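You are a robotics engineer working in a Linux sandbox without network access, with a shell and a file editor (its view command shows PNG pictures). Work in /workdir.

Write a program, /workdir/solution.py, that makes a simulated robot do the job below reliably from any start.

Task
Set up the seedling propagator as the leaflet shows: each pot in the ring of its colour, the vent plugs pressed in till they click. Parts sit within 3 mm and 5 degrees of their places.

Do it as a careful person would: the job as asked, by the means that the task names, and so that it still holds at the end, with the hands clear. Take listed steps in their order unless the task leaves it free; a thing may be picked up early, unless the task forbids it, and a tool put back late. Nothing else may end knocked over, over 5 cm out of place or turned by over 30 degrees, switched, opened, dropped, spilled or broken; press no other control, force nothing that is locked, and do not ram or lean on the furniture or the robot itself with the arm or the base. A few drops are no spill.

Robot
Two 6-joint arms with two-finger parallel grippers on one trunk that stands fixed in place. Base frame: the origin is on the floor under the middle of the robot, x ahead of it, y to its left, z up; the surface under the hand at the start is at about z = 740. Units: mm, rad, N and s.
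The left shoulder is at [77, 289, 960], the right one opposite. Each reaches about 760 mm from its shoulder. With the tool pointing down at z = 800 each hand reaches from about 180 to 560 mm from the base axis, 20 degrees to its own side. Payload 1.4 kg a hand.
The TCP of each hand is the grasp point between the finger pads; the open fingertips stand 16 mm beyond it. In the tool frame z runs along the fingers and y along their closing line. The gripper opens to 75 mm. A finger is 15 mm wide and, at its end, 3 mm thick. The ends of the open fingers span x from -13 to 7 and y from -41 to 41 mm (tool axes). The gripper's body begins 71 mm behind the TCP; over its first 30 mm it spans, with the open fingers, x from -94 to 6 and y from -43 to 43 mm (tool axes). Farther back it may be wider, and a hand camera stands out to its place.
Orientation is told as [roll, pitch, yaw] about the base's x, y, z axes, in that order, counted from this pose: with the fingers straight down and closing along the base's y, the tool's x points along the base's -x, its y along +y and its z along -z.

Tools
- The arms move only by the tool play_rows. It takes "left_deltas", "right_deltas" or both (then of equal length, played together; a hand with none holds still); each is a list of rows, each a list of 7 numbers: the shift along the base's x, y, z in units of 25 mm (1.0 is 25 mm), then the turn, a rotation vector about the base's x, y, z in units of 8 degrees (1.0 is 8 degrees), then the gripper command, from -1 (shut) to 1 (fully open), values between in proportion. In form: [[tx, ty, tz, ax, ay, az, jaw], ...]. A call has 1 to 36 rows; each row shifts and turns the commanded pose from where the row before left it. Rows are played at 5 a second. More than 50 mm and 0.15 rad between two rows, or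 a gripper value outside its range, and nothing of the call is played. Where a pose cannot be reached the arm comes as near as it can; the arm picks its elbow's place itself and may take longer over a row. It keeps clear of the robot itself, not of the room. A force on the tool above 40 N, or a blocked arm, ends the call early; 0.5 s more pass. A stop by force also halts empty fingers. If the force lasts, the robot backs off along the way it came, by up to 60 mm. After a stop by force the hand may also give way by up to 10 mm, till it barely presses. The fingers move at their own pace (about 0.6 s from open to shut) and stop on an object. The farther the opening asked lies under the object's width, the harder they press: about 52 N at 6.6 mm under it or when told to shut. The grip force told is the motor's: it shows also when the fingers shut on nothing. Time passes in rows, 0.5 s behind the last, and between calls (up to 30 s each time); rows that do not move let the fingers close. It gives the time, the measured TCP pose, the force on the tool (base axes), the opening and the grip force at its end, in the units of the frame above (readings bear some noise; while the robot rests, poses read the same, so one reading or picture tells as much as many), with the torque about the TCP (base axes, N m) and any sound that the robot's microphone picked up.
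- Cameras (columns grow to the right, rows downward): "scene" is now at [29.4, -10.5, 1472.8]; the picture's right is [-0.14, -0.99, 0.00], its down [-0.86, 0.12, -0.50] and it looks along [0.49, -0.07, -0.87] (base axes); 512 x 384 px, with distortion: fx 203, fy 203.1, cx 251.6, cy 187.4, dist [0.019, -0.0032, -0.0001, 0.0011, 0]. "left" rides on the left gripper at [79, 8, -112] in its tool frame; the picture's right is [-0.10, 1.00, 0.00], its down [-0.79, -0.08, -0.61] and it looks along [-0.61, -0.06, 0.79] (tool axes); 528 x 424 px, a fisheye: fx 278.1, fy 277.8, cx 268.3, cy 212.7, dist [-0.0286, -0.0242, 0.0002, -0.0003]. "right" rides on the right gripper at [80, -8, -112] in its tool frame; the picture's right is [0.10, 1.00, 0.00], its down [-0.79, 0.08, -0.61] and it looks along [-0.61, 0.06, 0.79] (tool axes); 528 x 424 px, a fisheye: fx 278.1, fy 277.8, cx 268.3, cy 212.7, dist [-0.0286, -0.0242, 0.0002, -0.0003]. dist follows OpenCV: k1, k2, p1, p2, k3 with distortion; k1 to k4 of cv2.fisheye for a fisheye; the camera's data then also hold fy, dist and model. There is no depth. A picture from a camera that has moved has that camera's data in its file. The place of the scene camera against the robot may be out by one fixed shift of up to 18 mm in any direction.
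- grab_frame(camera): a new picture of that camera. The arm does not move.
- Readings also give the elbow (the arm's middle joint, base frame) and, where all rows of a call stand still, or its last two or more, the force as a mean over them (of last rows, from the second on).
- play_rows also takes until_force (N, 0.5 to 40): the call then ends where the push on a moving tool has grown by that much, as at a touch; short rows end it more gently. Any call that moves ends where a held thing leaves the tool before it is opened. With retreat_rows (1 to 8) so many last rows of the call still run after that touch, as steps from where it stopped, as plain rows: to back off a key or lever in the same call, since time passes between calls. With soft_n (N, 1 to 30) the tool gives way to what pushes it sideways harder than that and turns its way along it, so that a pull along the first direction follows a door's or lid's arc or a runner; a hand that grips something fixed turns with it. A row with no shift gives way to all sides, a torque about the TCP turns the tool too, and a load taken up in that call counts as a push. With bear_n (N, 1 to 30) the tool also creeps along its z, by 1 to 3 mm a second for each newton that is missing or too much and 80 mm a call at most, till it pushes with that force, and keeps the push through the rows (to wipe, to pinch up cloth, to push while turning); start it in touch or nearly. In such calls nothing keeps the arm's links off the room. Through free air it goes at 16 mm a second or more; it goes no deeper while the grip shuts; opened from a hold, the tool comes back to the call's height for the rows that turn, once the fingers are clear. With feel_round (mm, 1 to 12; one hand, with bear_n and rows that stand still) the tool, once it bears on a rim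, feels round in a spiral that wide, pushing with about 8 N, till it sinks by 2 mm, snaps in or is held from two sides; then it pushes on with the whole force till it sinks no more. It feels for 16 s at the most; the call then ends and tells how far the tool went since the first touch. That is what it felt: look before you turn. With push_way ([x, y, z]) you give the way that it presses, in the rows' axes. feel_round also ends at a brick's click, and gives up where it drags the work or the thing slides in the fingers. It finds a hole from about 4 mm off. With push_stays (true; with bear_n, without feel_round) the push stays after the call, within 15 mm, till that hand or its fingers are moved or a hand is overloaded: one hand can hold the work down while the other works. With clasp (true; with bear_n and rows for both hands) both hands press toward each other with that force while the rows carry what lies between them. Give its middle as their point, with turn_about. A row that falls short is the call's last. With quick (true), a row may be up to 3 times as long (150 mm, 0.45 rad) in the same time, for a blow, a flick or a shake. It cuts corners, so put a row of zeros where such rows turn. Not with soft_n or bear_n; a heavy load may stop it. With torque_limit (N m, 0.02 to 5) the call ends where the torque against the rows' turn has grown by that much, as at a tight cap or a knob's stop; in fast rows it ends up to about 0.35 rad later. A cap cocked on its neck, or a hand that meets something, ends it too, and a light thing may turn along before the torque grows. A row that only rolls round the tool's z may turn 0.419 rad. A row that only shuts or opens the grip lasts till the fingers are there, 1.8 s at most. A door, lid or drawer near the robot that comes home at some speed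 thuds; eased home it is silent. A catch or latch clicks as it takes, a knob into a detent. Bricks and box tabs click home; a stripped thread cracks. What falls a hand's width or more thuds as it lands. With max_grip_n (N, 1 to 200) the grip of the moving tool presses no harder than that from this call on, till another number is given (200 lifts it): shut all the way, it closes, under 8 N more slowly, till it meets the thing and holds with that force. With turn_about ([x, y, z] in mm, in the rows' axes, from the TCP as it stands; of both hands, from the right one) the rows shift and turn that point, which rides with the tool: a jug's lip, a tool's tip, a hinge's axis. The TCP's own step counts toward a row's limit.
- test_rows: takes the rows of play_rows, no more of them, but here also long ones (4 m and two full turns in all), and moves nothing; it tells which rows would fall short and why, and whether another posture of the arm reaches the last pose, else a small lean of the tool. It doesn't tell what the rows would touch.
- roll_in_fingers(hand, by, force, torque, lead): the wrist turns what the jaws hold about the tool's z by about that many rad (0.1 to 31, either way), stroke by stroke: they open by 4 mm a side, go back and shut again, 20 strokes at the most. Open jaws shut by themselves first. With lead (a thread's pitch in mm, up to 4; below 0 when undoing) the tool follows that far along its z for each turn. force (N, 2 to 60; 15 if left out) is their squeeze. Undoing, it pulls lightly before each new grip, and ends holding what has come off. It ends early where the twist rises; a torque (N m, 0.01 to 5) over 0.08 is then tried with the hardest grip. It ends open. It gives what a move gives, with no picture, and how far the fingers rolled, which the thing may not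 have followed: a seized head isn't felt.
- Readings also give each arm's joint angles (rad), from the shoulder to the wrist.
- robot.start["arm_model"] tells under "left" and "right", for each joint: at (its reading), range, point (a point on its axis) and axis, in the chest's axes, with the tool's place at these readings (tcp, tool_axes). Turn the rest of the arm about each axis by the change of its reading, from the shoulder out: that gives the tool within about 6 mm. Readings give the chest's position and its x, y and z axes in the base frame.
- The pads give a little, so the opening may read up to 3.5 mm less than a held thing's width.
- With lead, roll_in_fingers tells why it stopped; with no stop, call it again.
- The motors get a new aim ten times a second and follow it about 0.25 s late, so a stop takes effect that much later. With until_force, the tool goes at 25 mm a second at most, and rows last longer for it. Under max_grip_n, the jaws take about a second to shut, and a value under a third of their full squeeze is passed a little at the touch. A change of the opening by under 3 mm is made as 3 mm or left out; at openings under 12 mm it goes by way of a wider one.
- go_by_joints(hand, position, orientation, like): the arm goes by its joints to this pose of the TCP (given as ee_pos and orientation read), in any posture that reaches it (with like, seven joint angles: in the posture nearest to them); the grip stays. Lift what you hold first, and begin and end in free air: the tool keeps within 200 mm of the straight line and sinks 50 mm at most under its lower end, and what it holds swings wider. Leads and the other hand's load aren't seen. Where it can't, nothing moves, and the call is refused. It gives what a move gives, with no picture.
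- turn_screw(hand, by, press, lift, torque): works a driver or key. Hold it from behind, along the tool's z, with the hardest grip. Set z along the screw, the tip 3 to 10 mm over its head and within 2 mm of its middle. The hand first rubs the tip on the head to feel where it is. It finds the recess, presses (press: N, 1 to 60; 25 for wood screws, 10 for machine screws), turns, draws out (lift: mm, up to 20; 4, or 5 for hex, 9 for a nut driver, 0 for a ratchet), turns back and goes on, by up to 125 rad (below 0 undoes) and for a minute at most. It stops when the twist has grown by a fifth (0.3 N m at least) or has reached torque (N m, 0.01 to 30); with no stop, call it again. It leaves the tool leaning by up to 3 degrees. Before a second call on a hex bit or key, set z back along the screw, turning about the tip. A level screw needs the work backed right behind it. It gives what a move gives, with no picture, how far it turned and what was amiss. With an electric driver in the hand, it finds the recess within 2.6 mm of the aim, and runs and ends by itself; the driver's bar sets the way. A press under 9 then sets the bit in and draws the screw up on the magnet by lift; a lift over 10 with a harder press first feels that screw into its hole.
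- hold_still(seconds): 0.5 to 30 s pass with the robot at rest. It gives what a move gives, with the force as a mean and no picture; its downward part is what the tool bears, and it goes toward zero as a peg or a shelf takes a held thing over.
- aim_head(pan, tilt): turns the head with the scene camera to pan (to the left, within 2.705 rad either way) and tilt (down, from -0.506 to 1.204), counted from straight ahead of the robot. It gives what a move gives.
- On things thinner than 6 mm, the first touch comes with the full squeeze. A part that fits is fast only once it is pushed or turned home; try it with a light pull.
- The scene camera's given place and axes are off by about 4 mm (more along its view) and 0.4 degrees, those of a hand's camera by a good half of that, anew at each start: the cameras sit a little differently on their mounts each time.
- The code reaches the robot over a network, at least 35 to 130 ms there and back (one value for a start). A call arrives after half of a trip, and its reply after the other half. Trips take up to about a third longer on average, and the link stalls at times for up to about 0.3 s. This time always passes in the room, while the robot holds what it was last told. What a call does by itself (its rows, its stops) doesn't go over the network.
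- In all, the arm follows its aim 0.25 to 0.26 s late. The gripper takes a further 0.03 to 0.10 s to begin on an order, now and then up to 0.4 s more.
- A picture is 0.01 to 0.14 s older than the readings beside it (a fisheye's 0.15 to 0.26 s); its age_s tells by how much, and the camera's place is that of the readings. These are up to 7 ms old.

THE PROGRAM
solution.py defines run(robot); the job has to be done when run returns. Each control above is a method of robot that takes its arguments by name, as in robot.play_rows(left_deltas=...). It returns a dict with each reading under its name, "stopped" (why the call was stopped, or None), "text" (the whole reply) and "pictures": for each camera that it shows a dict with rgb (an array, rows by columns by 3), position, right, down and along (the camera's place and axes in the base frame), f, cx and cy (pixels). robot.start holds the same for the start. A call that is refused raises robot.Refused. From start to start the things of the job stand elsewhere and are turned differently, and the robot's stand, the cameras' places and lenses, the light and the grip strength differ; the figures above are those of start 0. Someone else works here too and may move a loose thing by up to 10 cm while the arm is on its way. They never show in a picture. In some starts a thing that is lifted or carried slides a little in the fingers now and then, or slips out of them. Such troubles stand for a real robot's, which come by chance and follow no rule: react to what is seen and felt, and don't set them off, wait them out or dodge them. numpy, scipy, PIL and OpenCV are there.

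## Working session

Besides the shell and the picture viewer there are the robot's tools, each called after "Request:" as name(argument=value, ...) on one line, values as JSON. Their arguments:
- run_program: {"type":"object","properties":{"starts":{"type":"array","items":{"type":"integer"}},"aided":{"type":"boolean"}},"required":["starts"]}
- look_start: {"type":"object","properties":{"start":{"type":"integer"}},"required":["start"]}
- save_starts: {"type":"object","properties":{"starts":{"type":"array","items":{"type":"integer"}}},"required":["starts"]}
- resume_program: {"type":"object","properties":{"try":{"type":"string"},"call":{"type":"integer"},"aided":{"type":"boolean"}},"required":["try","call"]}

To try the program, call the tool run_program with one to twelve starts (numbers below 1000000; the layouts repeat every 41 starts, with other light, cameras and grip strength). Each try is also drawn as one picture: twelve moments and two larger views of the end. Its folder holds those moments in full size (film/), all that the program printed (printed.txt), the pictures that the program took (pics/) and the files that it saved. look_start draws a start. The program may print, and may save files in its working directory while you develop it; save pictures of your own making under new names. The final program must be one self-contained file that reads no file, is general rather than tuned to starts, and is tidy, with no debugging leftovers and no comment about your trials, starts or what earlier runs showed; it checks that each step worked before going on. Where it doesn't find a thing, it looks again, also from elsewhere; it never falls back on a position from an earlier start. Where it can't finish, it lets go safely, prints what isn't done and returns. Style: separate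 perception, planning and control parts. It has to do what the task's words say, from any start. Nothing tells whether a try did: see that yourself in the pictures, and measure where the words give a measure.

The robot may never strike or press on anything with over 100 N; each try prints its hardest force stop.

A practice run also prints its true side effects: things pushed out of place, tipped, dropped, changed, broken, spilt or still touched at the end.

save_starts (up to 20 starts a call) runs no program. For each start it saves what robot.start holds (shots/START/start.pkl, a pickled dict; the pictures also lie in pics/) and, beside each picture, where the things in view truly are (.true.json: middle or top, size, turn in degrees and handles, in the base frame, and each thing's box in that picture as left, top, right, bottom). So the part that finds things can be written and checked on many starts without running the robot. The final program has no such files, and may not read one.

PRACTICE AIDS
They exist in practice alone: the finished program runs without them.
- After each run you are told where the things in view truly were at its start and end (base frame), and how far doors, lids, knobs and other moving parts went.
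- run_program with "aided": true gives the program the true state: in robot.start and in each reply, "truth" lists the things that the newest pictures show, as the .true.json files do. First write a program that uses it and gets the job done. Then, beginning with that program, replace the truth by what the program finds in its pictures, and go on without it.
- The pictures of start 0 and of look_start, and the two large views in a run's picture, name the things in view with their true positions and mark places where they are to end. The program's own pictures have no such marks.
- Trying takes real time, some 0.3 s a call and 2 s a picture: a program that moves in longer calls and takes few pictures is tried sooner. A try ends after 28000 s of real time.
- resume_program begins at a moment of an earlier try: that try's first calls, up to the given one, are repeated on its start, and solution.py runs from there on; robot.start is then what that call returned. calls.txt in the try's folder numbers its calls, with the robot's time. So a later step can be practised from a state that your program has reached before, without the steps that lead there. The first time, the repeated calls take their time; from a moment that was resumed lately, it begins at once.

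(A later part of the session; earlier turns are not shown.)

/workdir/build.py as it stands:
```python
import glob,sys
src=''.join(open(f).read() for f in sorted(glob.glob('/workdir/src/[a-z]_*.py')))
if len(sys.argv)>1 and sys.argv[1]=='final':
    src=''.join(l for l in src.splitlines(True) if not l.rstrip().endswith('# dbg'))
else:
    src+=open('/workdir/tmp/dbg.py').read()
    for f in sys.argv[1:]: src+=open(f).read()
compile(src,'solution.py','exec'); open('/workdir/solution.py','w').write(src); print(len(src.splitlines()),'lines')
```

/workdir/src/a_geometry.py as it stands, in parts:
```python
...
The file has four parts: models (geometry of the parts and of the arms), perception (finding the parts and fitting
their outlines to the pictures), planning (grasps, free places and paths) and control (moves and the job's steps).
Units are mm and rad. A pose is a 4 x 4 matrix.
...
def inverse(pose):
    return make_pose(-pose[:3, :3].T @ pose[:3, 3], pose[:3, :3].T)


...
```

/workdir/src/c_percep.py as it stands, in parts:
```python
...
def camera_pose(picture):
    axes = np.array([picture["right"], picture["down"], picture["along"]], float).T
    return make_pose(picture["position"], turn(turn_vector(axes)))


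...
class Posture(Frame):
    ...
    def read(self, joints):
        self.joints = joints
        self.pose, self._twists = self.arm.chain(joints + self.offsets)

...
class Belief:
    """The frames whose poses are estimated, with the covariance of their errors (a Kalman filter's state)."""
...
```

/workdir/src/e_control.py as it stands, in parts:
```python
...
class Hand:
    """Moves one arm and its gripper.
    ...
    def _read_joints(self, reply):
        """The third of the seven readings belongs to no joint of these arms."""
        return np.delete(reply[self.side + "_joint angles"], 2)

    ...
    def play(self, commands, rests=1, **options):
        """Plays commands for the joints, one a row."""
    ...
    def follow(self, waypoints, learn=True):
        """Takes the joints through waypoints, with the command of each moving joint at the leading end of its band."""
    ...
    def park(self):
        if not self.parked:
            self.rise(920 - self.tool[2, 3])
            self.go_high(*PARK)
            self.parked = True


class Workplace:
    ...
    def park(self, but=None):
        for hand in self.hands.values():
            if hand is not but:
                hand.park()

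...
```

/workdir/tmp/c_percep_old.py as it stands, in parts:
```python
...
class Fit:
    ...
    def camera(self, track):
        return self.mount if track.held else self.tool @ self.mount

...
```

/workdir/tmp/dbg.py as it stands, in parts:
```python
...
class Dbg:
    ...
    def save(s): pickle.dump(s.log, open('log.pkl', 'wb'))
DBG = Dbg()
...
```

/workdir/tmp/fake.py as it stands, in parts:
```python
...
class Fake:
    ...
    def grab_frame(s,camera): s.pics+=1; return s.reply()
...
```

```bash
cd /workdir && export OMP_NUM_THREADS=1 OPENBLAS_NUM_THREADS=1 && python tmp/show.py 018_start12 1.2 3 82 84 85 86 118 119 && ls runs/018_start12/film runs/018_start12/pics | head -30
```

```text
runs/018_start12/film:
00_0s.png
01_21s.png
02_80s.png
03_123s.png
04_154s.png
05_190s.png
06_236s.png
07_297s.png
08_369s.png
09_512s.png
10_635s.png
11_768s.png

runs/018_start12/pics:
000_left.json
000_left.png
000_right.json
000_right.png
000_scene.json
000_scene.png
005_scene.json
005_scene.png
008_left.json
008_left.png
010_left.json
010_left.png
013_left.json
013_left.png
015_left.json
```

View /workdir/tmp/m.png

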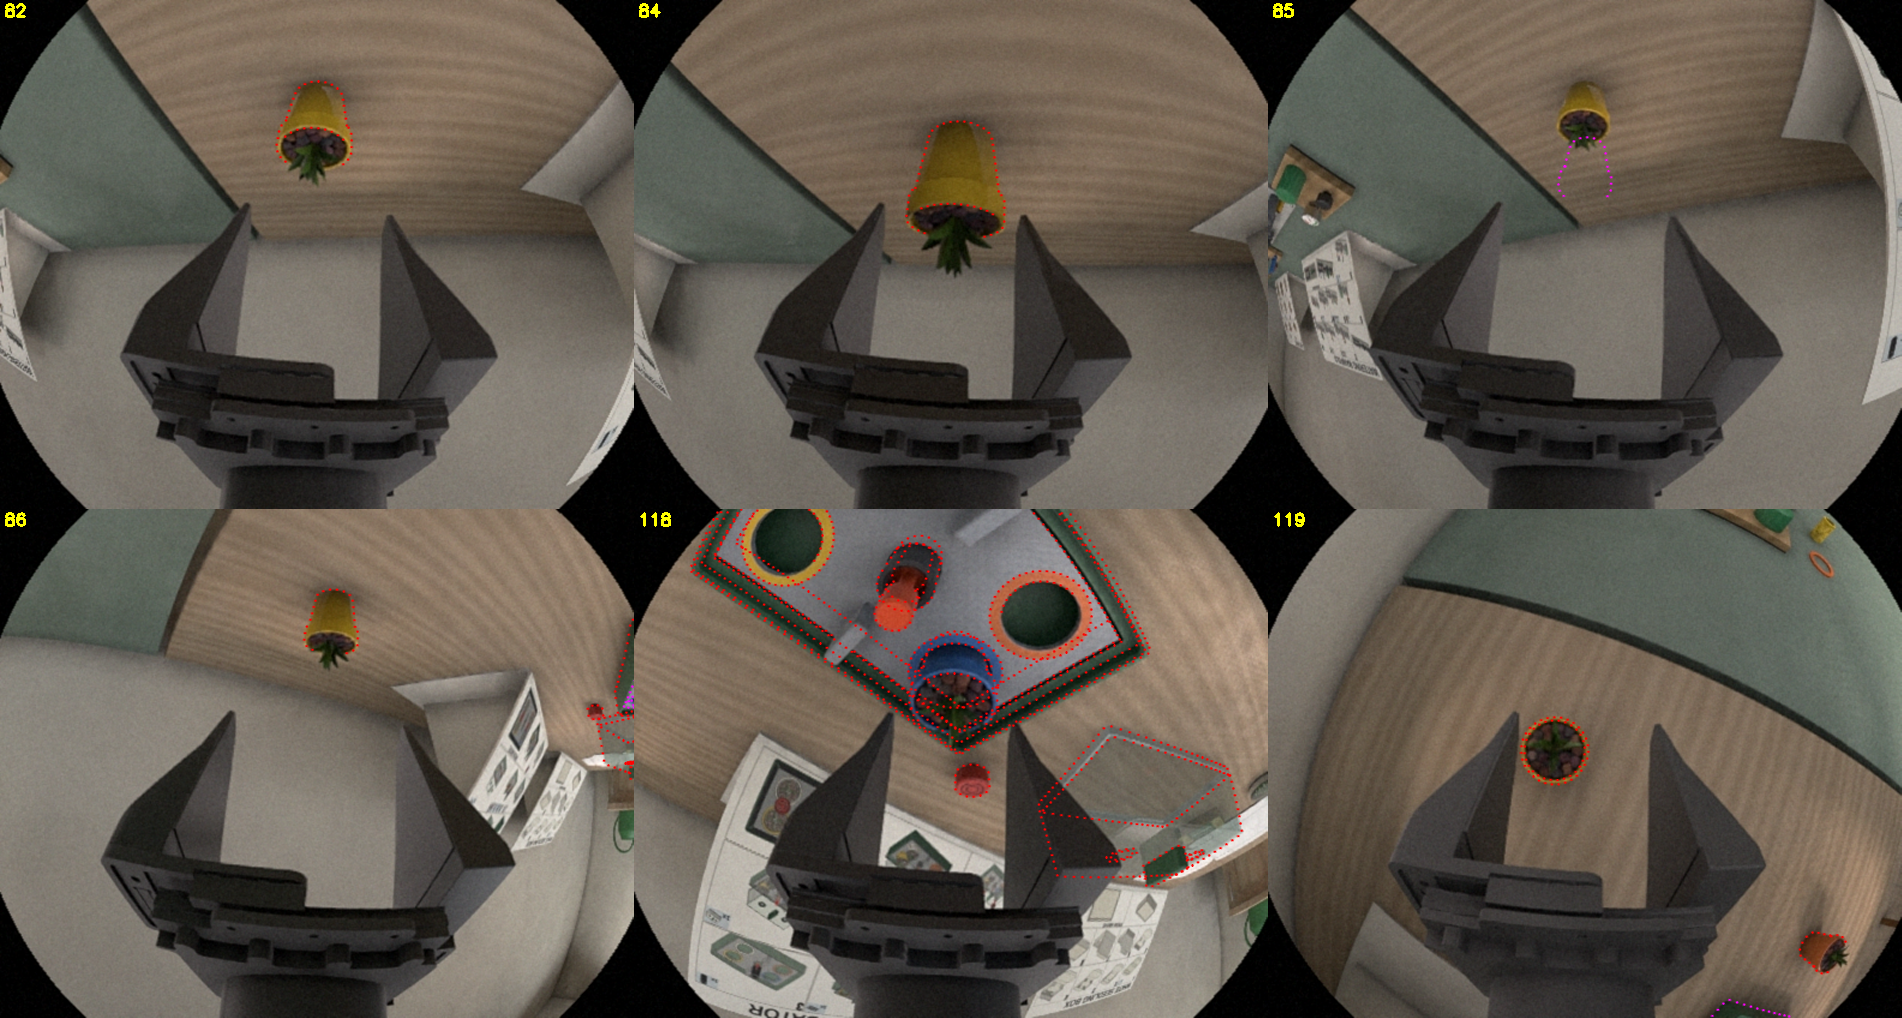

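```bash
cd /workdir && export OMP_NUM_THREADS=1 OPENBLAS_NUM_THREADS=1 && cat > tmp/x_ring.py <<'E'

def run(robot):
    np.set_printoptions(precision=3)
    out = open('x.txt', 'w'); P = lambda *a: print(*a, file=out, flush=True)
    b = Belief(); L = Hand(robot, 'left', b); H = Hand(robot, 'right', b); L.park(); H.park()
    def watch(tag, n=6):
        P(tag, 'cmd', H.command, 'q', H.joints, 'F', H.force.round(), 't', DBG.t); ims = []
        for k in range(n):
            r = robot.grab_frame(camera='right'); p = r['pictures']['right']
            ims.append((r['time'], p['age_s'], H._read_joints(r), cv2.cvtColor(p['rgb'], cv2.COLOR_RGB2GRAY)[10:150, 150:380].astype(np.float32)))
            if k >= 2: H.play([], rests=1) if False else time.sleep(0.15)
        for t, age, q, im in ims:
            sh = cv2.phaseCorrelate(ims[-1][3], im, cv2.createHanningWindow(im.shape[::-1], cv2.CV_32F))[0]
            P('   pic at', round(t - age - DBG.t, 2), 'shift', np.round(sh, 1), 'read at', round(t - DBG.t, 2), q[1:4])
    def go(q, n, ease=True):
        u = np.linspace(0, 1, n + 1)[1:]; u = (1 - np.cos(np.pi * u)) / 2 if ease else u
        try: H.follow(list(H.joints + u[:, None] * (np.array(q) - H.joints)))
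        except Mishap as e: P('MISHAP', e)
    A, B = [0.05, 0.62, 1.48, 0.4, 1.57, 0.05], [0.05, 1.1, 0.4, 0.95, 1.57, 0.05]
    go(A, 20)
    for n in (11, 26):
        go(B, n); watch(f'out {n}'); go(A, n); watch(f'in {n}')
    go([0.05, 1.05, 0.75, 0.65, 1.57, 0.05], 24)
    for e in (0.65, 0.55, 0.45, 0.38, 0.45, 0.55):
        go([0.05, 1.05, e, 1.4 - e, 1.57, 0.05], 3, False); watch(f'elbow {e}', 3)
    try: P(robot.test_rows(right_deltas=[[-16, 0, -4, 0, 0, 0, 1]]))
    except Exception as e: P(repr(e))
    DBG.save()
E
python build.py tmp/x_ring.py
```

```text
2054 lines
```

Request:
run_program(starts=[12,14])

```text
start 12: the program crashed; ended at 16 s after 5 calls; force stops 0; side effects: none; picture: runs/019_start12/film.png
truly, at the start (base frame, mm): green water tray middle [407.0, -199.0, 757.0], turned -105.0 degrees; grey pot rack middle [419.0, -578.0, 762.0], turned -113.0 degrees; clear dome middle [468.0, 84.0, 790.0], turned 107.0 degrees; orange seedling pot middle [359.0, -382.0, 774.0], turned -44.0 degrees; white seedling pot middle [245.0, -58.0, 773.0], turned 175.0 degrees; blue seedling pot middle [286.0, -361.0, 774.0], turned 3.0 degrees; yellow seedling pot middle [669.0, -478.0, 773.0], turned -84.0 degrees; black gauge tube middle [323.0, 162.0, 762.0], turned -37.0 degrees; orange float middle [347.0, 43.0, 773.0], turned 85.0 degrees; red vent plug middle [542.0, -78.0, 750.0], turned 37.0 degrees; red vent plug middle [268.0, -116.0, 750.0], turned -165.0 degrees; sealed seedling dish middle [345.0, 270.0, 748.0], turned 90.0 degrees; moss brick middle [465.0, 270.0, 748.0], turned -2.0 degrees; white seedling box right front ear middle [317.0, 363.0, 741.0], turned to -0.0 degrees (shut 90.0, open 0.0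); white seedling box right side middle [406.0, 363.0, 741.0], turned to 0.0 degrees (shut 90.0, open 0.0)
truly, at the end (base frame, mm): green water tray middle [407.0, -199.0, 757.0], turned -105.0 degrees; grey pot rack middle [419.0, -578.0, 762.0], turned -113.0 degrees; clear dome middle [468.0, 84.0, 790.0], turned 107.0 degrees; orange seedling pot middle [359.0, -382.0, 774.0], turned -44.0 degrees; white seedling pot middle [245.0, -58.0, 773.0], turned 175.0 degrees; blue seedling pot middle [286.0, -361.0, 774.0], turned 3.0 degrees; yellow seedling pot middle [669.0, -478.0, 773.0], turned -84.0 degrees; black gauge tube middle [323.0, 162.0, 762.0], turned -37.0 degrees; orange float middle [347.0, 43.0, 773.0], turned 85.0 degrees; red vent plug middle [542.0, -78.0, 750.0], turned 37.0 degrees; red vent plug middle [268.0, -116.0, 750.0], turned -165.0 degrees; propagator leaflet middle [743.0, -78.0, 873.0], turned -106.0 degrees; white seedling box inner wall middle [272.0, 470.0, 741.0], turned to 0.0 degrees (shut 90.0, open 0.0); white seedling box wall top middle [295.0, 470.0, 741.0], turned to -0.0 degrees (shut 90.0, open 0.0); white seedling box front wall middle [319.0, 470.0, 741.0], turned to -0.0 degrees (shut 90.0, open 0.0); white seedling box right front ear middle [317.0, 363.0, 741.0], turned to -0.0 degrees (shut 90.0, open 0.0)
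truly, parts that move: white seedling box right front ear turns from 90 (shut) to 0 (open) degrees: -0 at the start, -0 to -0 on the way, -0 at the end; white seedling box right side turns from 90 (shut) to 0 (open) degrees: 0 at the start, 0 to 0 on the way, 0 at the end; white seedling box inner wall turns from 90 (shut) to 0 (open) degrees: 0 at the start, 0 to 0 on the way, 0 at the end; white seedling box wall top turns from 90 (shut) to 0 (open) degrees: -0 at the start, -0 to -0 on the way, -0 at the end; white seedling box front wall turns from 90 (shut) to 0 (open) degrees: -0 at the start, -0 to -0 on the way, -0 at the end; white seedling box left front ear turns from 90 (shut) to 0 (open) degrees: -0 at the start, -0 to -0 on the way, -0 at the end
Traceback (most recent call last):
  File "solution.py", line 2048, in run
    go(B, n); watch(f'out {n}'); go(A, n); watch(f'in {n}')
              ~~~~~^^^^^^^^^^^^
  File "solution.py", line 2036, in watch
    ims.append((r['time'], p['age_s'], H._read_joints(r), cv2.cvtColor(p['rgb'], cv2.COLOR_RGB2GRAY)[10:150, 150:380].astype(np.float32)))
                ~^^^^^^^^
KeyError: 'time'

start 14: the program crashed; ended at 14 s after 5 calls; force stops 0; side effects: none; picture: runs/019_start14/film.png
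truly, at the start (base frame, mm): green water tray middle [575.0, 31.0, 757.0], turned -172.0 degrees; grey pot rack middle [733.0, -265.0, 762.0], turned -91.0 degrees; clear dome middle [572.0, 246.0, 790.0], turned 134.0 degrees; orange seedling pot middle [345.0, -355.0, 774.0], turned -119.0 degrees; white seedling pot middle [451.0, -339.0, 773.0], turned -3.0 degrees; blue seedling pot middle [420.0, -22.0, 774.0], turned 1.0 degrees; yellow seedling pot middle [422.0, -184.0, 773.0], turned 133.0 degrees; black gauge tube middle [407.0, 87.0, 762.0], turned -77.0 degrees; orange float middle [343.0, 57.0, 773.0], turned 75.0 degrees; red vent plug middle [408.0, 192.0, 750.0], turned 24.0 degrees; red vent plug middle [354.0, -94.0, 750.0], turned -59.0 degrees; sealed seedling dish middle [395.0, 420.0, 748.0], turned 90.0 degrees; white seedling box right front ear middle [367.0, 513.0, 741.0], turned to -0.0 degrees (shut 90.0, open 0.0); white seedling box inner wall middle [321.0, 620.0, 741.0], turned to 0.0 degrees (shut 90.0, open 0.0); white seedling box wall top middle [345.0, 620.0, 741.0], turned to -0.0 degrees (shut 90.0, open 0.0); white seedling box right side middle [456.0, 513.0, 741.0], turned to 0.0 degrees (shut 90.0, open 0.0)
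truly, at the end (base frame, mm): green water tray middle [575.0, 31.0, 757.0], turned -172.0 degrees; grey pot rack middle [733.0, -265.0, 762.0], turned -91.0 degrees; clear dome middle [572.0, 246.0, 790.0], turned 134.0 degrees; orange seedling pot middle [345.0, -355.0, 774.0], turned -119.0 degrees; white seedling pot middle [451.0, -339.0, 773.0], turned -3.0 degrees; blue seedling pot middle [420.0, -22.0, 774.0], turned 1.0 degrees; yellow seedling pot middle [422.0, -184.0, 773.0], turned 133.0 degrees; black gauge tube middle [407.0, 87.0, 762.0], turned -77.0 degrees; orange float middle [343.0, 57.0, 773.0], turned 75.0 degrees; red vent plug middle [408.0, 192.0, 750.0], turned 24.0 degrees; red vent plug middle [354.0, -94.0, 750.0], turned -59.0 degrees; sealed seedling dish middle [395.0, 420.0, 748.0], turned 90.0 degrees; white seedling box right front ear middle [367.0, 513.0, 741.0], turned to -0.0 degrees (shut 90.0, open 0.0); white seedling box inner wall middle [321.0, 620.0, 741.0], turned to 0.0 degrees (shut 90.0, open 0.0); white seedling box wall top middle [345.0, 620.0, 741.0], turned to -0.0 degrees (shut 90.0, open 0.0); white seedling box front wall middle [369.0, 620.0, 741.0], turned to -0.0 degrees (shut 90.0, open 0.0)
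truly, parts that move: white seedling box right front ear turns from 90 (shut) to 0 (open) degrees: -0 at the start, -0 to -0 on the way, -0 at the end; white seedling box inner wall turns from 90 (shut) to 0 (open) degrees: 0 at the start, 0 to 0 on the way, 0 at the end; white seedling box wall top turns from 90 (shut) to 0 (open) degrees: -0 at the start, -0 to -0 on the way, -0 at the end; white seedling box right side turns from 90 (shut) to 0 (open) degrees: 0 at the start, 0 to 0 on the way, 0 at the end; white seedling box front wall turns from 90 (shut) to 0 (open) degrees: -0 at the start, -0 to -0 on the way, -0 at the end
Traceback (most recent call last):
  File "solution.py", line 2048, in run
    go(B, n); watch(f'out {n}'); go(A, n); watch(f'in {n}')
              ~~~~~^^^^^^^^^^^^
  File "solution.py", line 2036, in watch
    ims.append((r['time'], p['age_s'], H._read_joints(r), cv2.cvtColor(p['rgb'], cv2.COLOR_RGB2GRAY)[10:150, 150:380].astype(np.float32)))
                ~^^^^^^^^
KeyError: 'time'
```

```bash
cd /workdir && export OMP_NUM_THREADS=1 OPENBLAS_NUM_THREADS=1 && python - <<'E'
s=open('tmp/x_ring.py').read()
s=s.replace("ims.append((r['time'], p['age_s'], H._read_joints(r),","ims.append((k, p['age_s'], H.arm.inverse(camera_pose(p) @ inverse(H.eye.camera.pose)),")
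s=s.replace("P('   pic at', round(t - age - DBG.t, 2), 'shift', np.round(sh, 1), 'read at', round(t - DBG.t, 2), q[1:4])","P('   pic', t, age, 'shift', np.round(sh, 1), q[1:4])")
s=s.replace("            if k >= 2: H.play([], rests=1) if False else time.sleep(0.15)\n","            if k >= 2: time.sleep(0.15)\n")
s=s.replace("        for t, age, q, im in ims:","        t0 = DBG.t; H.play([], rests=1); P('   took', round(DBG.t - t0 - 0.7, 2), H.joints[1:4])\n        for t, age, q, im in ims:")
open('tmp/x_ring.py','w').write(s)
E
python build.py tmp/x_ring.py
```

```text
2055 lines
```

Request:
run_program(starts=[12,14], aided=true)

```text
start 12: the program crashed; ended at 19 s after 11 calls; force stops 0; side effects: none; picture: runs/020_start12/film.png
truly, at the start (base frame, mm): green water tray middle [407.0, -199.0, 757.0], turned -105.0 degrees; grey pot rack middle [419.0, -578.0, 762.0], turned -113.0 degrees; clear dome middle [468.0, 84.0, 790.0], turned 107.0 degrees; orange seedling pot middle [359.0, -382.0, 774.0], turned -44.0 degrees; white seedling pot middle [245.0, -58.0, 773.0], turned 175.0 degrees; blue seedling pot middle [286.0, -361.0, 774.0], turned 3.0 degrees; yellow seedling pot middle [669.0, -478.0, 773.0], turned -84.0 degrees; black gauge tube middle [323.0, 162.0, 762.0], turned -37.0 degrees; orange float middle [347.0, 43.0, 773.0], turned 85.0 degrees; red vent plug middle [542.0, -78.0, 750.0], turned 37.0 degrees; red vent plug middle [268.0, -116.0, 750.0], turned -165.0 degrees; sealed seedling dish middle [345.0, 270.0, 748.0], turned 90.0 degrees; moss brick middle [465.0, 270.0, 748.0], turned -2.0 degrees; white seedling box right front ear middle [317.0, 363.0, 741.0], turned to -0.0 degrees (shut 90.0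, open 0.0); white seedling box right side middle [406.0, 363.0, 741.0], turned to 0.0 degrees (shut 90.0, open 0.0)
truly, at the end (base frame, mm): green water tray middle [407.0, -199.0, 757.0], turned -105.0 degrees; grey pot rack middle [419.0, -578.0, 762.0], turned -113.0 degrees; clear dome middle [468.0, 84.0, 790.0], turned 107.0 degrees; orange seedling pot middle [359.0, -382.0, 774.0], turned -44.0 degrees; white seedling pot middle [245.0, -58.0, 773.0], turned 175.0 degrees; blue seedling pot middle [286.0, -361.0, 774.0], turned 3.0 degrees; yellow seedling pot middle [669.0, -478.0, 773.0], turned -84.0 degrees; black gauge tube middle [323.0, 162.0, 762.0], turned -37.0 degrees; orange float middle [347.0, 43.0, 773.0], turned 85.0 degrees; red vent plug middle [542.0, -78.0, 750.0], turned 37.0 degrees; red vent plug middle [268.0, -116.0, 750.0], turned -165.0 degrees; propagator leaflet middle [743.0, -78.0, 873.0], turned -106.0 degrees; white seedling box inner wall middle [272.0, 470.0, 741.0], turned to 0.0 degrees (shut 90.0, open 0.0); white seedling box wall top middle [295.0, 470.0, 741.0], turned to -0.0 degrees (shut 90.0, open 0.0); white seedling box front wall middle [319.0, 470.0, 741.0], turned to -0.0 degrees (shut 90.0, open 0.0); white seedling box right front ear middle [317.0, 363.0, 741.0], turned to -0.0 degrees (shut 90.0, open 0.0)
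truly, parts that move: white seedling box right front ear turns from 90 (shut) to 0 (open) degrees: -0 at the start, -0 to -0 on the way, -0 at the end; white seedling box right side turns from 90 (shut) to 0 (open) degrees: 0 at the start, 0 to 0 on the way, 0 at the end; white seedling box inner wall turns from 90 (shut) to 0 (open) degrees: 0 at the start, 0 to 0 on the way, 0 at the end; white seedling box wall top turns from 90 (shut) to 0 (open) degrees: -0 at the start, -0 to -0 on the way, -0 at the end; white seedling box front wall turns from 90 (shut) to 0 (open) degrees: -0 at the start, -0 to -0 on the way, -0 at the end; white seedling box left front ear turns from 90 (shut) to 0 (open) degrees: -0 at the start, -0 to -0 on the way, -0 at the end
Traceback (most recent call last):
  File "solution.py", line 2049, in run
    go(B, n); watch(f'out {n}'); go(A, n); watch(f'in {n}')
              ~~~~~^^^^^^^^^^^^
  File "solution.py", line 2038, in watch
    t0 = DBG.t; H.play([], rests=1); P('   took', round(DBG.t - t0 - 0.7, 2), H.joints[1:4])
                ~~~~~~^^^^^^^^^^^^^
  File "solution.py", line 1510, in play
    raise Mishap(f"the {self.side} arm was stopped ({reply['stopped'] or 'out of reach'})")
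<run_path>.Mishap: the right arm was stopped (stopped in row 1 (right hand): the arm was blocked; the commanded pose is now the measured one)

start 14: the program ran to its end; ended at 57 s after 67 calls; force stops 0; side effects: none; picture: runs/020_start14/film.png
truly, at the start (base frame, mm): green water tray middle [575.0, 31.0, 757.0], turned -172.0 degrees; grey pot rack middle [733.0, -265.0, 762.0], turned -91.0 degrees; clear dome middle [572.0, 246.0, 790.0], turned 134.0 degrees; orange seedling pot middle [345.0, -355.0, 774.0], turned -119.0 degrees; white seedling pot middle [451.0, -339.0, 773.0], turned -3.0 degrees; blue seedling pot middle [420.0, -22.0, 774.0], turned 1.0 degrees; yellow seedling pot middle [422.0, -184.0, 773.0], turned 133.0 degrees; black gauge tube middle [407.0, 87.0, 762.0], turned -77.0 degrees; orange float middle [343.0, 57.0, 773.0], turned 75.0 degrees; red vent plug middle [408.0, 192.0, 750.0], turned 24.0 degrees; red vent plug middle [354.0, -94.0, 750.0], turned -59.0 degrees; sealed seedling dish middle [395.0, 420.0, 748.0], turned 90.0 degrees; white seedling box right front ear middle [367.0, 513.0, 741.0], turned to -0.0 degrees (shut 90.0, open 0.0); white seedling box inner wall middle [321.0, 620.0, 741.0], turned to 0.0 degrees (shut 90.0, open 0.0); white seedling box wall top middle [345.0, 620.0, 741.0], turned to -0.0 degrees (shut 90.0, open 0.0); white seedling box right side middle [456.0, 513.0, 741.0], turned to 0.0 degrees (shut 90.0, open 0.0)
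truly, at the end (base frame, mm): green water tray middle [575.0, 31.0, 757.0], turned -172.0 degrees; grey pot rack middle [733.0, -265.0, 762.0], turned -91.0 degrees; clear dome middle [572.0, 246.0, 790.0], turned 134.0 degrees; orange seedling pot middle [345.0, -355.0, 774.0], turned -119.0 degrees; white seedling pot middle [451.0, -339.0, 773.0], turned -3.0 degrees; blue seedling pot middle [420.0, -22.0, 774.0], turned 1.0 degrees; yellow seedling pot middle [422.0, -184.0, 773.0], turned 133.0 degrees; black gauge tube middle [407.0, 87.0, 762.0], turned -77.0 degrees; orange float middle [343.0, 57.0, 773.0], turned 75.0 degrees; red vent plug middle [408.0, 192.0, 750.0], turned 24.0 degrees; red vent plug middle [354.0, -94.0, 750.0], turned -59.0 degrees; sealed seedling dish middle [395.0, 420.0, 748.0], turned 90.0 degrees; white seedling box right front ear middle [367.0, 513.0, 741.0], turned to -0.0 degrees (shut 90.0, open 0.0); white seedling box inner wall middle [321.0, 620.0, 741.0], turned to 0.0 degrees (shut 90.0, open 0.0); white seedling box wall top middle [345.0, 620.0, 741.0], turned to -0.0 degrees (shut 90.0, open 0.0); white seedling box front wall middle [369.0, 620.0, 741.0], turned to -0.0 degrees (shut 90.0, open 0.0)
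truly, parts that move: white seedling box right front ear turns from 90 (shut) to 0 (open) degrees: -0 at the start, -0 to -0 on the way, -0 at the end; white seedling box inner wall turns from 90 (shut) to 0 (open) degrees: 0 at the start, 0 to 0 on the way, 0 at the end; white seedling box wall top turns from 90 (shut) to 0 (open) degrees: -0 at the start, -0 to -0 on the way, -0 at the end; white seedling box right side turns from 90 (shut) to 0 (open) degrees: 0 at the start, 0 to 0 on the way, 0 at the end; white seedling box front wall turns from 90 (shut) to 0 (open) degrees: -0 at the start, -0 to -0 on the way, -0 at the end
```

```bash
cd /workdir && cat runs/020_start12/x.txt | cut -c1-900; head -36 runs/020_start14/x.txt | cut -c1-200
```

```text
out 11 cmd [0.052 1.118 0.391 0.956 1.575 0.055] q [0.049 1.101 0.379 0.946 1.569 0.051] F [-3.  0. -1.] t 15.9
out 11 cmd [0.053 1.117 0.395 0.953 1.575 0.046] q [0.047 1.134 0.354 0.976 1.567 0.049] F [-2. -1. -0.] t 13.9
   took 1.1 [1.134 0.351 0.976]
   pic 0 0.231 shift [-2.  22.8] [1.119 0.294 0.962]
   pic 1 0.224 shift [-2.2 24.3] [1.12  0.289 0.963]
   pic 2 0.251 shift [-2.1 25. ] [1.121 0.292 0.963]
   pic 3 0.249 shift [-1.7 20. ] [1.12  0.293 0.962]
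   pic 4 0.249 shift [-0.9 10.1] [1.12  0.29  0.962]
   pic 5 0.236 shift [ 0. -0.] [1.12  0.291 0.962]
in 11 cmd [0.054 0.585 1.509 0.38  1.576 0.054] q [0.047 0.602 1.492 0.384 1.567 0.047] F [ 2. -0.  0.] t 18.6
   took 1.1 [0.602 1.494 0.384]
   pic 0 0.231 shift [  1.5 -21.5] [0.603 1.492 0.388]
   pic 1 0.248 shift [  1.5 -19.9] [0.604 1.491 0.388]
   pic 2 0.242 shift [  1.1 -16.5] [0.605 1.486 0.388]
   pic 3 0.229 shift [ 0.1 -1.4] [0.605 1.488 0.388]
   pic 4 0.239 shift [0. 0.] [0.605 1.488 0.388]
   pic 5 0.25 shift [0. 0.] [0.605 1.488 0.389]
out 26 cmd [0.055 1.11  0.408 0.949 1.577 0.056] q [0.049 1.133 0.351 0.977 1.571 0.051] F [ 2. -0.  1.] t 26.5
   took 1.0 [1.133 0.356 0.977]
   pic 0 0.251 shift [ 0.3 -1.8] [1.115 0.292 0.961]
   pic 1 0.244 shift [ 0.3 -2. ] [1.117 0.283 0.961]
   pic 2 0.248 shift [ 0.3 -2.1] [1.117 0.282 0.961]
   pic 3 0.225 shift [0. 0.] [1.118 0.288 0.962]
   pic 4 0.246 shift [ 0.1 -0. ] [1.118 0.29  0.961]
   pic 5 0.223 shift [-0. -0.] [1.118 0.29  0.962]
in 26 cmd [0.051 0.579 1.524 0.376 1.567 0.047] q [0.049 0.6   1.508 0.387 1.569 0.049] F [3. 1. 1.] t 34.2
   took 1.0 [0.6   1.51  0.387]
   pic 0 0.247 shift [ 0.  -0.1] [0.604 1.504 0.391]
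   pic 1 0.24 shift [ 0. -0.] [0.604 1.504 0.391]
   pic 2 0.234 shift [ 0. -0.] [0.604 1.504 0.391]
   pic 3 0.221 shift [-0.  0.] [0.604 1.504 0.391]
   pic 4 0.232 shift [0. 0.] [0.604 1.504 0.391]
   pic 5 0.242 shift [-0.  0.] [0.604 1.504 0.391]
elbow 0.65 cmd [0.051 1.056 0.664 0.743 1.567 0.056] q [0.051 1.044 0.663 0.738 1.569 0.052] F [-1. -1. -0.] t 42.9
   took 0.4 [1.045 0.663 0.738]
   pic 0 0.229 shift [-0.  0.] [1.05  0.651 0.746]
   pic 1 0.232 shift [-0. -0.] [1.05  0.651 0.746]
```

```bash
cd /workdir && ls && wc -l src/* && cat build.py && cat tmp/dbg.py
```

```text
build.py
pics
runs
shots
solution.py
src
start0
tmp
   195 src/a_geometry.py
   241 src/b_models.py
   622 src/c_percep.py
   370 src/d_plan.py
   555 src/e_control.py
  1983 total
import glob,sys
src=''.join(open(f).read() for f in sorted(glob.glob('/workdir/src/[a-z]_*.py')))
if len(sys.argv)>1 and sys.argv[1]=='final':
    src=''.join(l for l in src.splitlines(True) if not l.rstrip().endswith('# dbg'))
else:
    src+=open('/workdir/tmp/dbg.py').read()
    for f in sys.argv[1:]: src+=open(f).read()
compile(src,'solution.py','exec'); open('/workdir/solution.py','w').write(src); print(len(src.splitlines()),'lines')


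import pickle, time, traceback
np.set_printoptions(precision=1, suppress=True, linewidth=200)
NAMES = {'green water tray': 'tray', 'grey pot rack': 'rack', 'clear dome': 'dome', 'black gauge tube': 'tube', 'orange float': 'float', 'red vent plug': 'plug', **{c + ' seedling pot': c + ' pot' for c in RINGS}}
class Dbg:
    def __init__(s): s.log = []; s.truth = []; s.t = 0; s.n = 0; s.focus = None; s.out = open('dbg.txt', 'w'); s.moves = 0
    def fmt(s, a):
        if isinstance(a, np.ndarray) and a.shape == (6,): return str(a[:3].round(1)) + str((a[3:] / DEG).round(1))
        return str(round(a, 2) if isinstance(a, float) else a)
    def note(s, *a): print(f'{s.t:6.1f}', *map(s.fmt, a), file=s.out, flush=True)
    def played(s, hand, commands, r):
        s.t = r['time']; s.moves += 1
        s.log.append(('play', hand.side, np.array(commands), hand.joints, hand.middle.copy(), hand.force, hand.opening, s.t))
        if r['stopped']: s.note('STOPPED', r['stopped'], hand.force, hand.opening)
        extra = [l for l in r['text'].splitlines() if l.strip() and not l.startswith(('time', 'left_', 'right_', 'chest', 'head pan', 'left joints allow', 'right joints allow'))]
        if extra: s.note('TEXT', str(extra)[:300])
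    def shot(s, hand, r):
        s.truth = r.get('truth') or []; s.n += 1; s.pic = r['pictures'][hand.side]
        s.log.append(('shot', hand.side, s.n, hand.joints, hand.opening, {k: v for k, v in s.pic.items() if k != 'rgb'}, s.truth, s.t))
    def err(s, th):
        T = [t for t in s.truth if NAMES.get(t['name']) == th.kind.name]
        if not T: return ''
        c = carry(th.world, [0, 0, th.kind.height / 2]); t = min(T, key=lambda t: length(c - t['centre']))
        return f"e{(c - t['centre']).round(1)}" + ('' if th.kind.is_round else f"y{((heading(th.world) / DEG - t['yaw']) + 90) % 180 - 90:.1f}") + f"t{lean(th.world) / DEG:.1f}/{t['tilt']}"
    def tracks(s, job, hand, tracks):
        s.log.append(('fit', hand.side, s.n, hand.eye.camera.world, hand.tool, [(t.kind.name, t.world, k.count, k.match, k.fill, k.seen) for t, k in tracks.items()]))
        f = [t for t in (s.focus or []) if t in tracks]
        bad = [f'{t.kind.name}:{k.match:.2f}' for t, k in tracks.items() if t not in f and not k.good and k.in_view > 0.7]
        s.note(f'  #{s.n} m{s.moves}', *[f'{t.kind.name} {tracks[t].count}/{tracks[t].match:.2f} {s.err(t)}' for t in f], *(['BAD'] + bad if bad else [])); s.moves = 0
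    def scene(s, job, tag, thing=None):
        if thing is None: s.note(tag, *[f'{t.kind.name}{t.world[:2, 3].round()}' for t in job.scene.things])
        s.save()
    def move(s, thing, m):
        s.focus = [thing] + (m.seat.parent.lineage()[:1] if m.seat.parent else [])
        s.note('MOVE', thing.kind.name, m.eye.arm.side, 'w', m.grip.width, 'tilt', round(np.degrees(np.arcsin(-m.hold[2, 0]))), 'cost', float(m.cost), 'from', thing.world[:3, 3].round(), 'to', m.seat.world[:3, 3].round(), 'cpu', round(time.process_time()))
    def save(s): pickle.dump(s.log, open('log.pkl', 'wb'))
DBG = Dbg()
_run = run
def run(robot):
    try: _run(robot)
    except Exception: DBG.note(traceback.format_exc()); print(traceback.format_exc()[-600:])
    DBG.note('END cpu', round(time.process_time()), 'pics', DBG.n); DBG.save()
```

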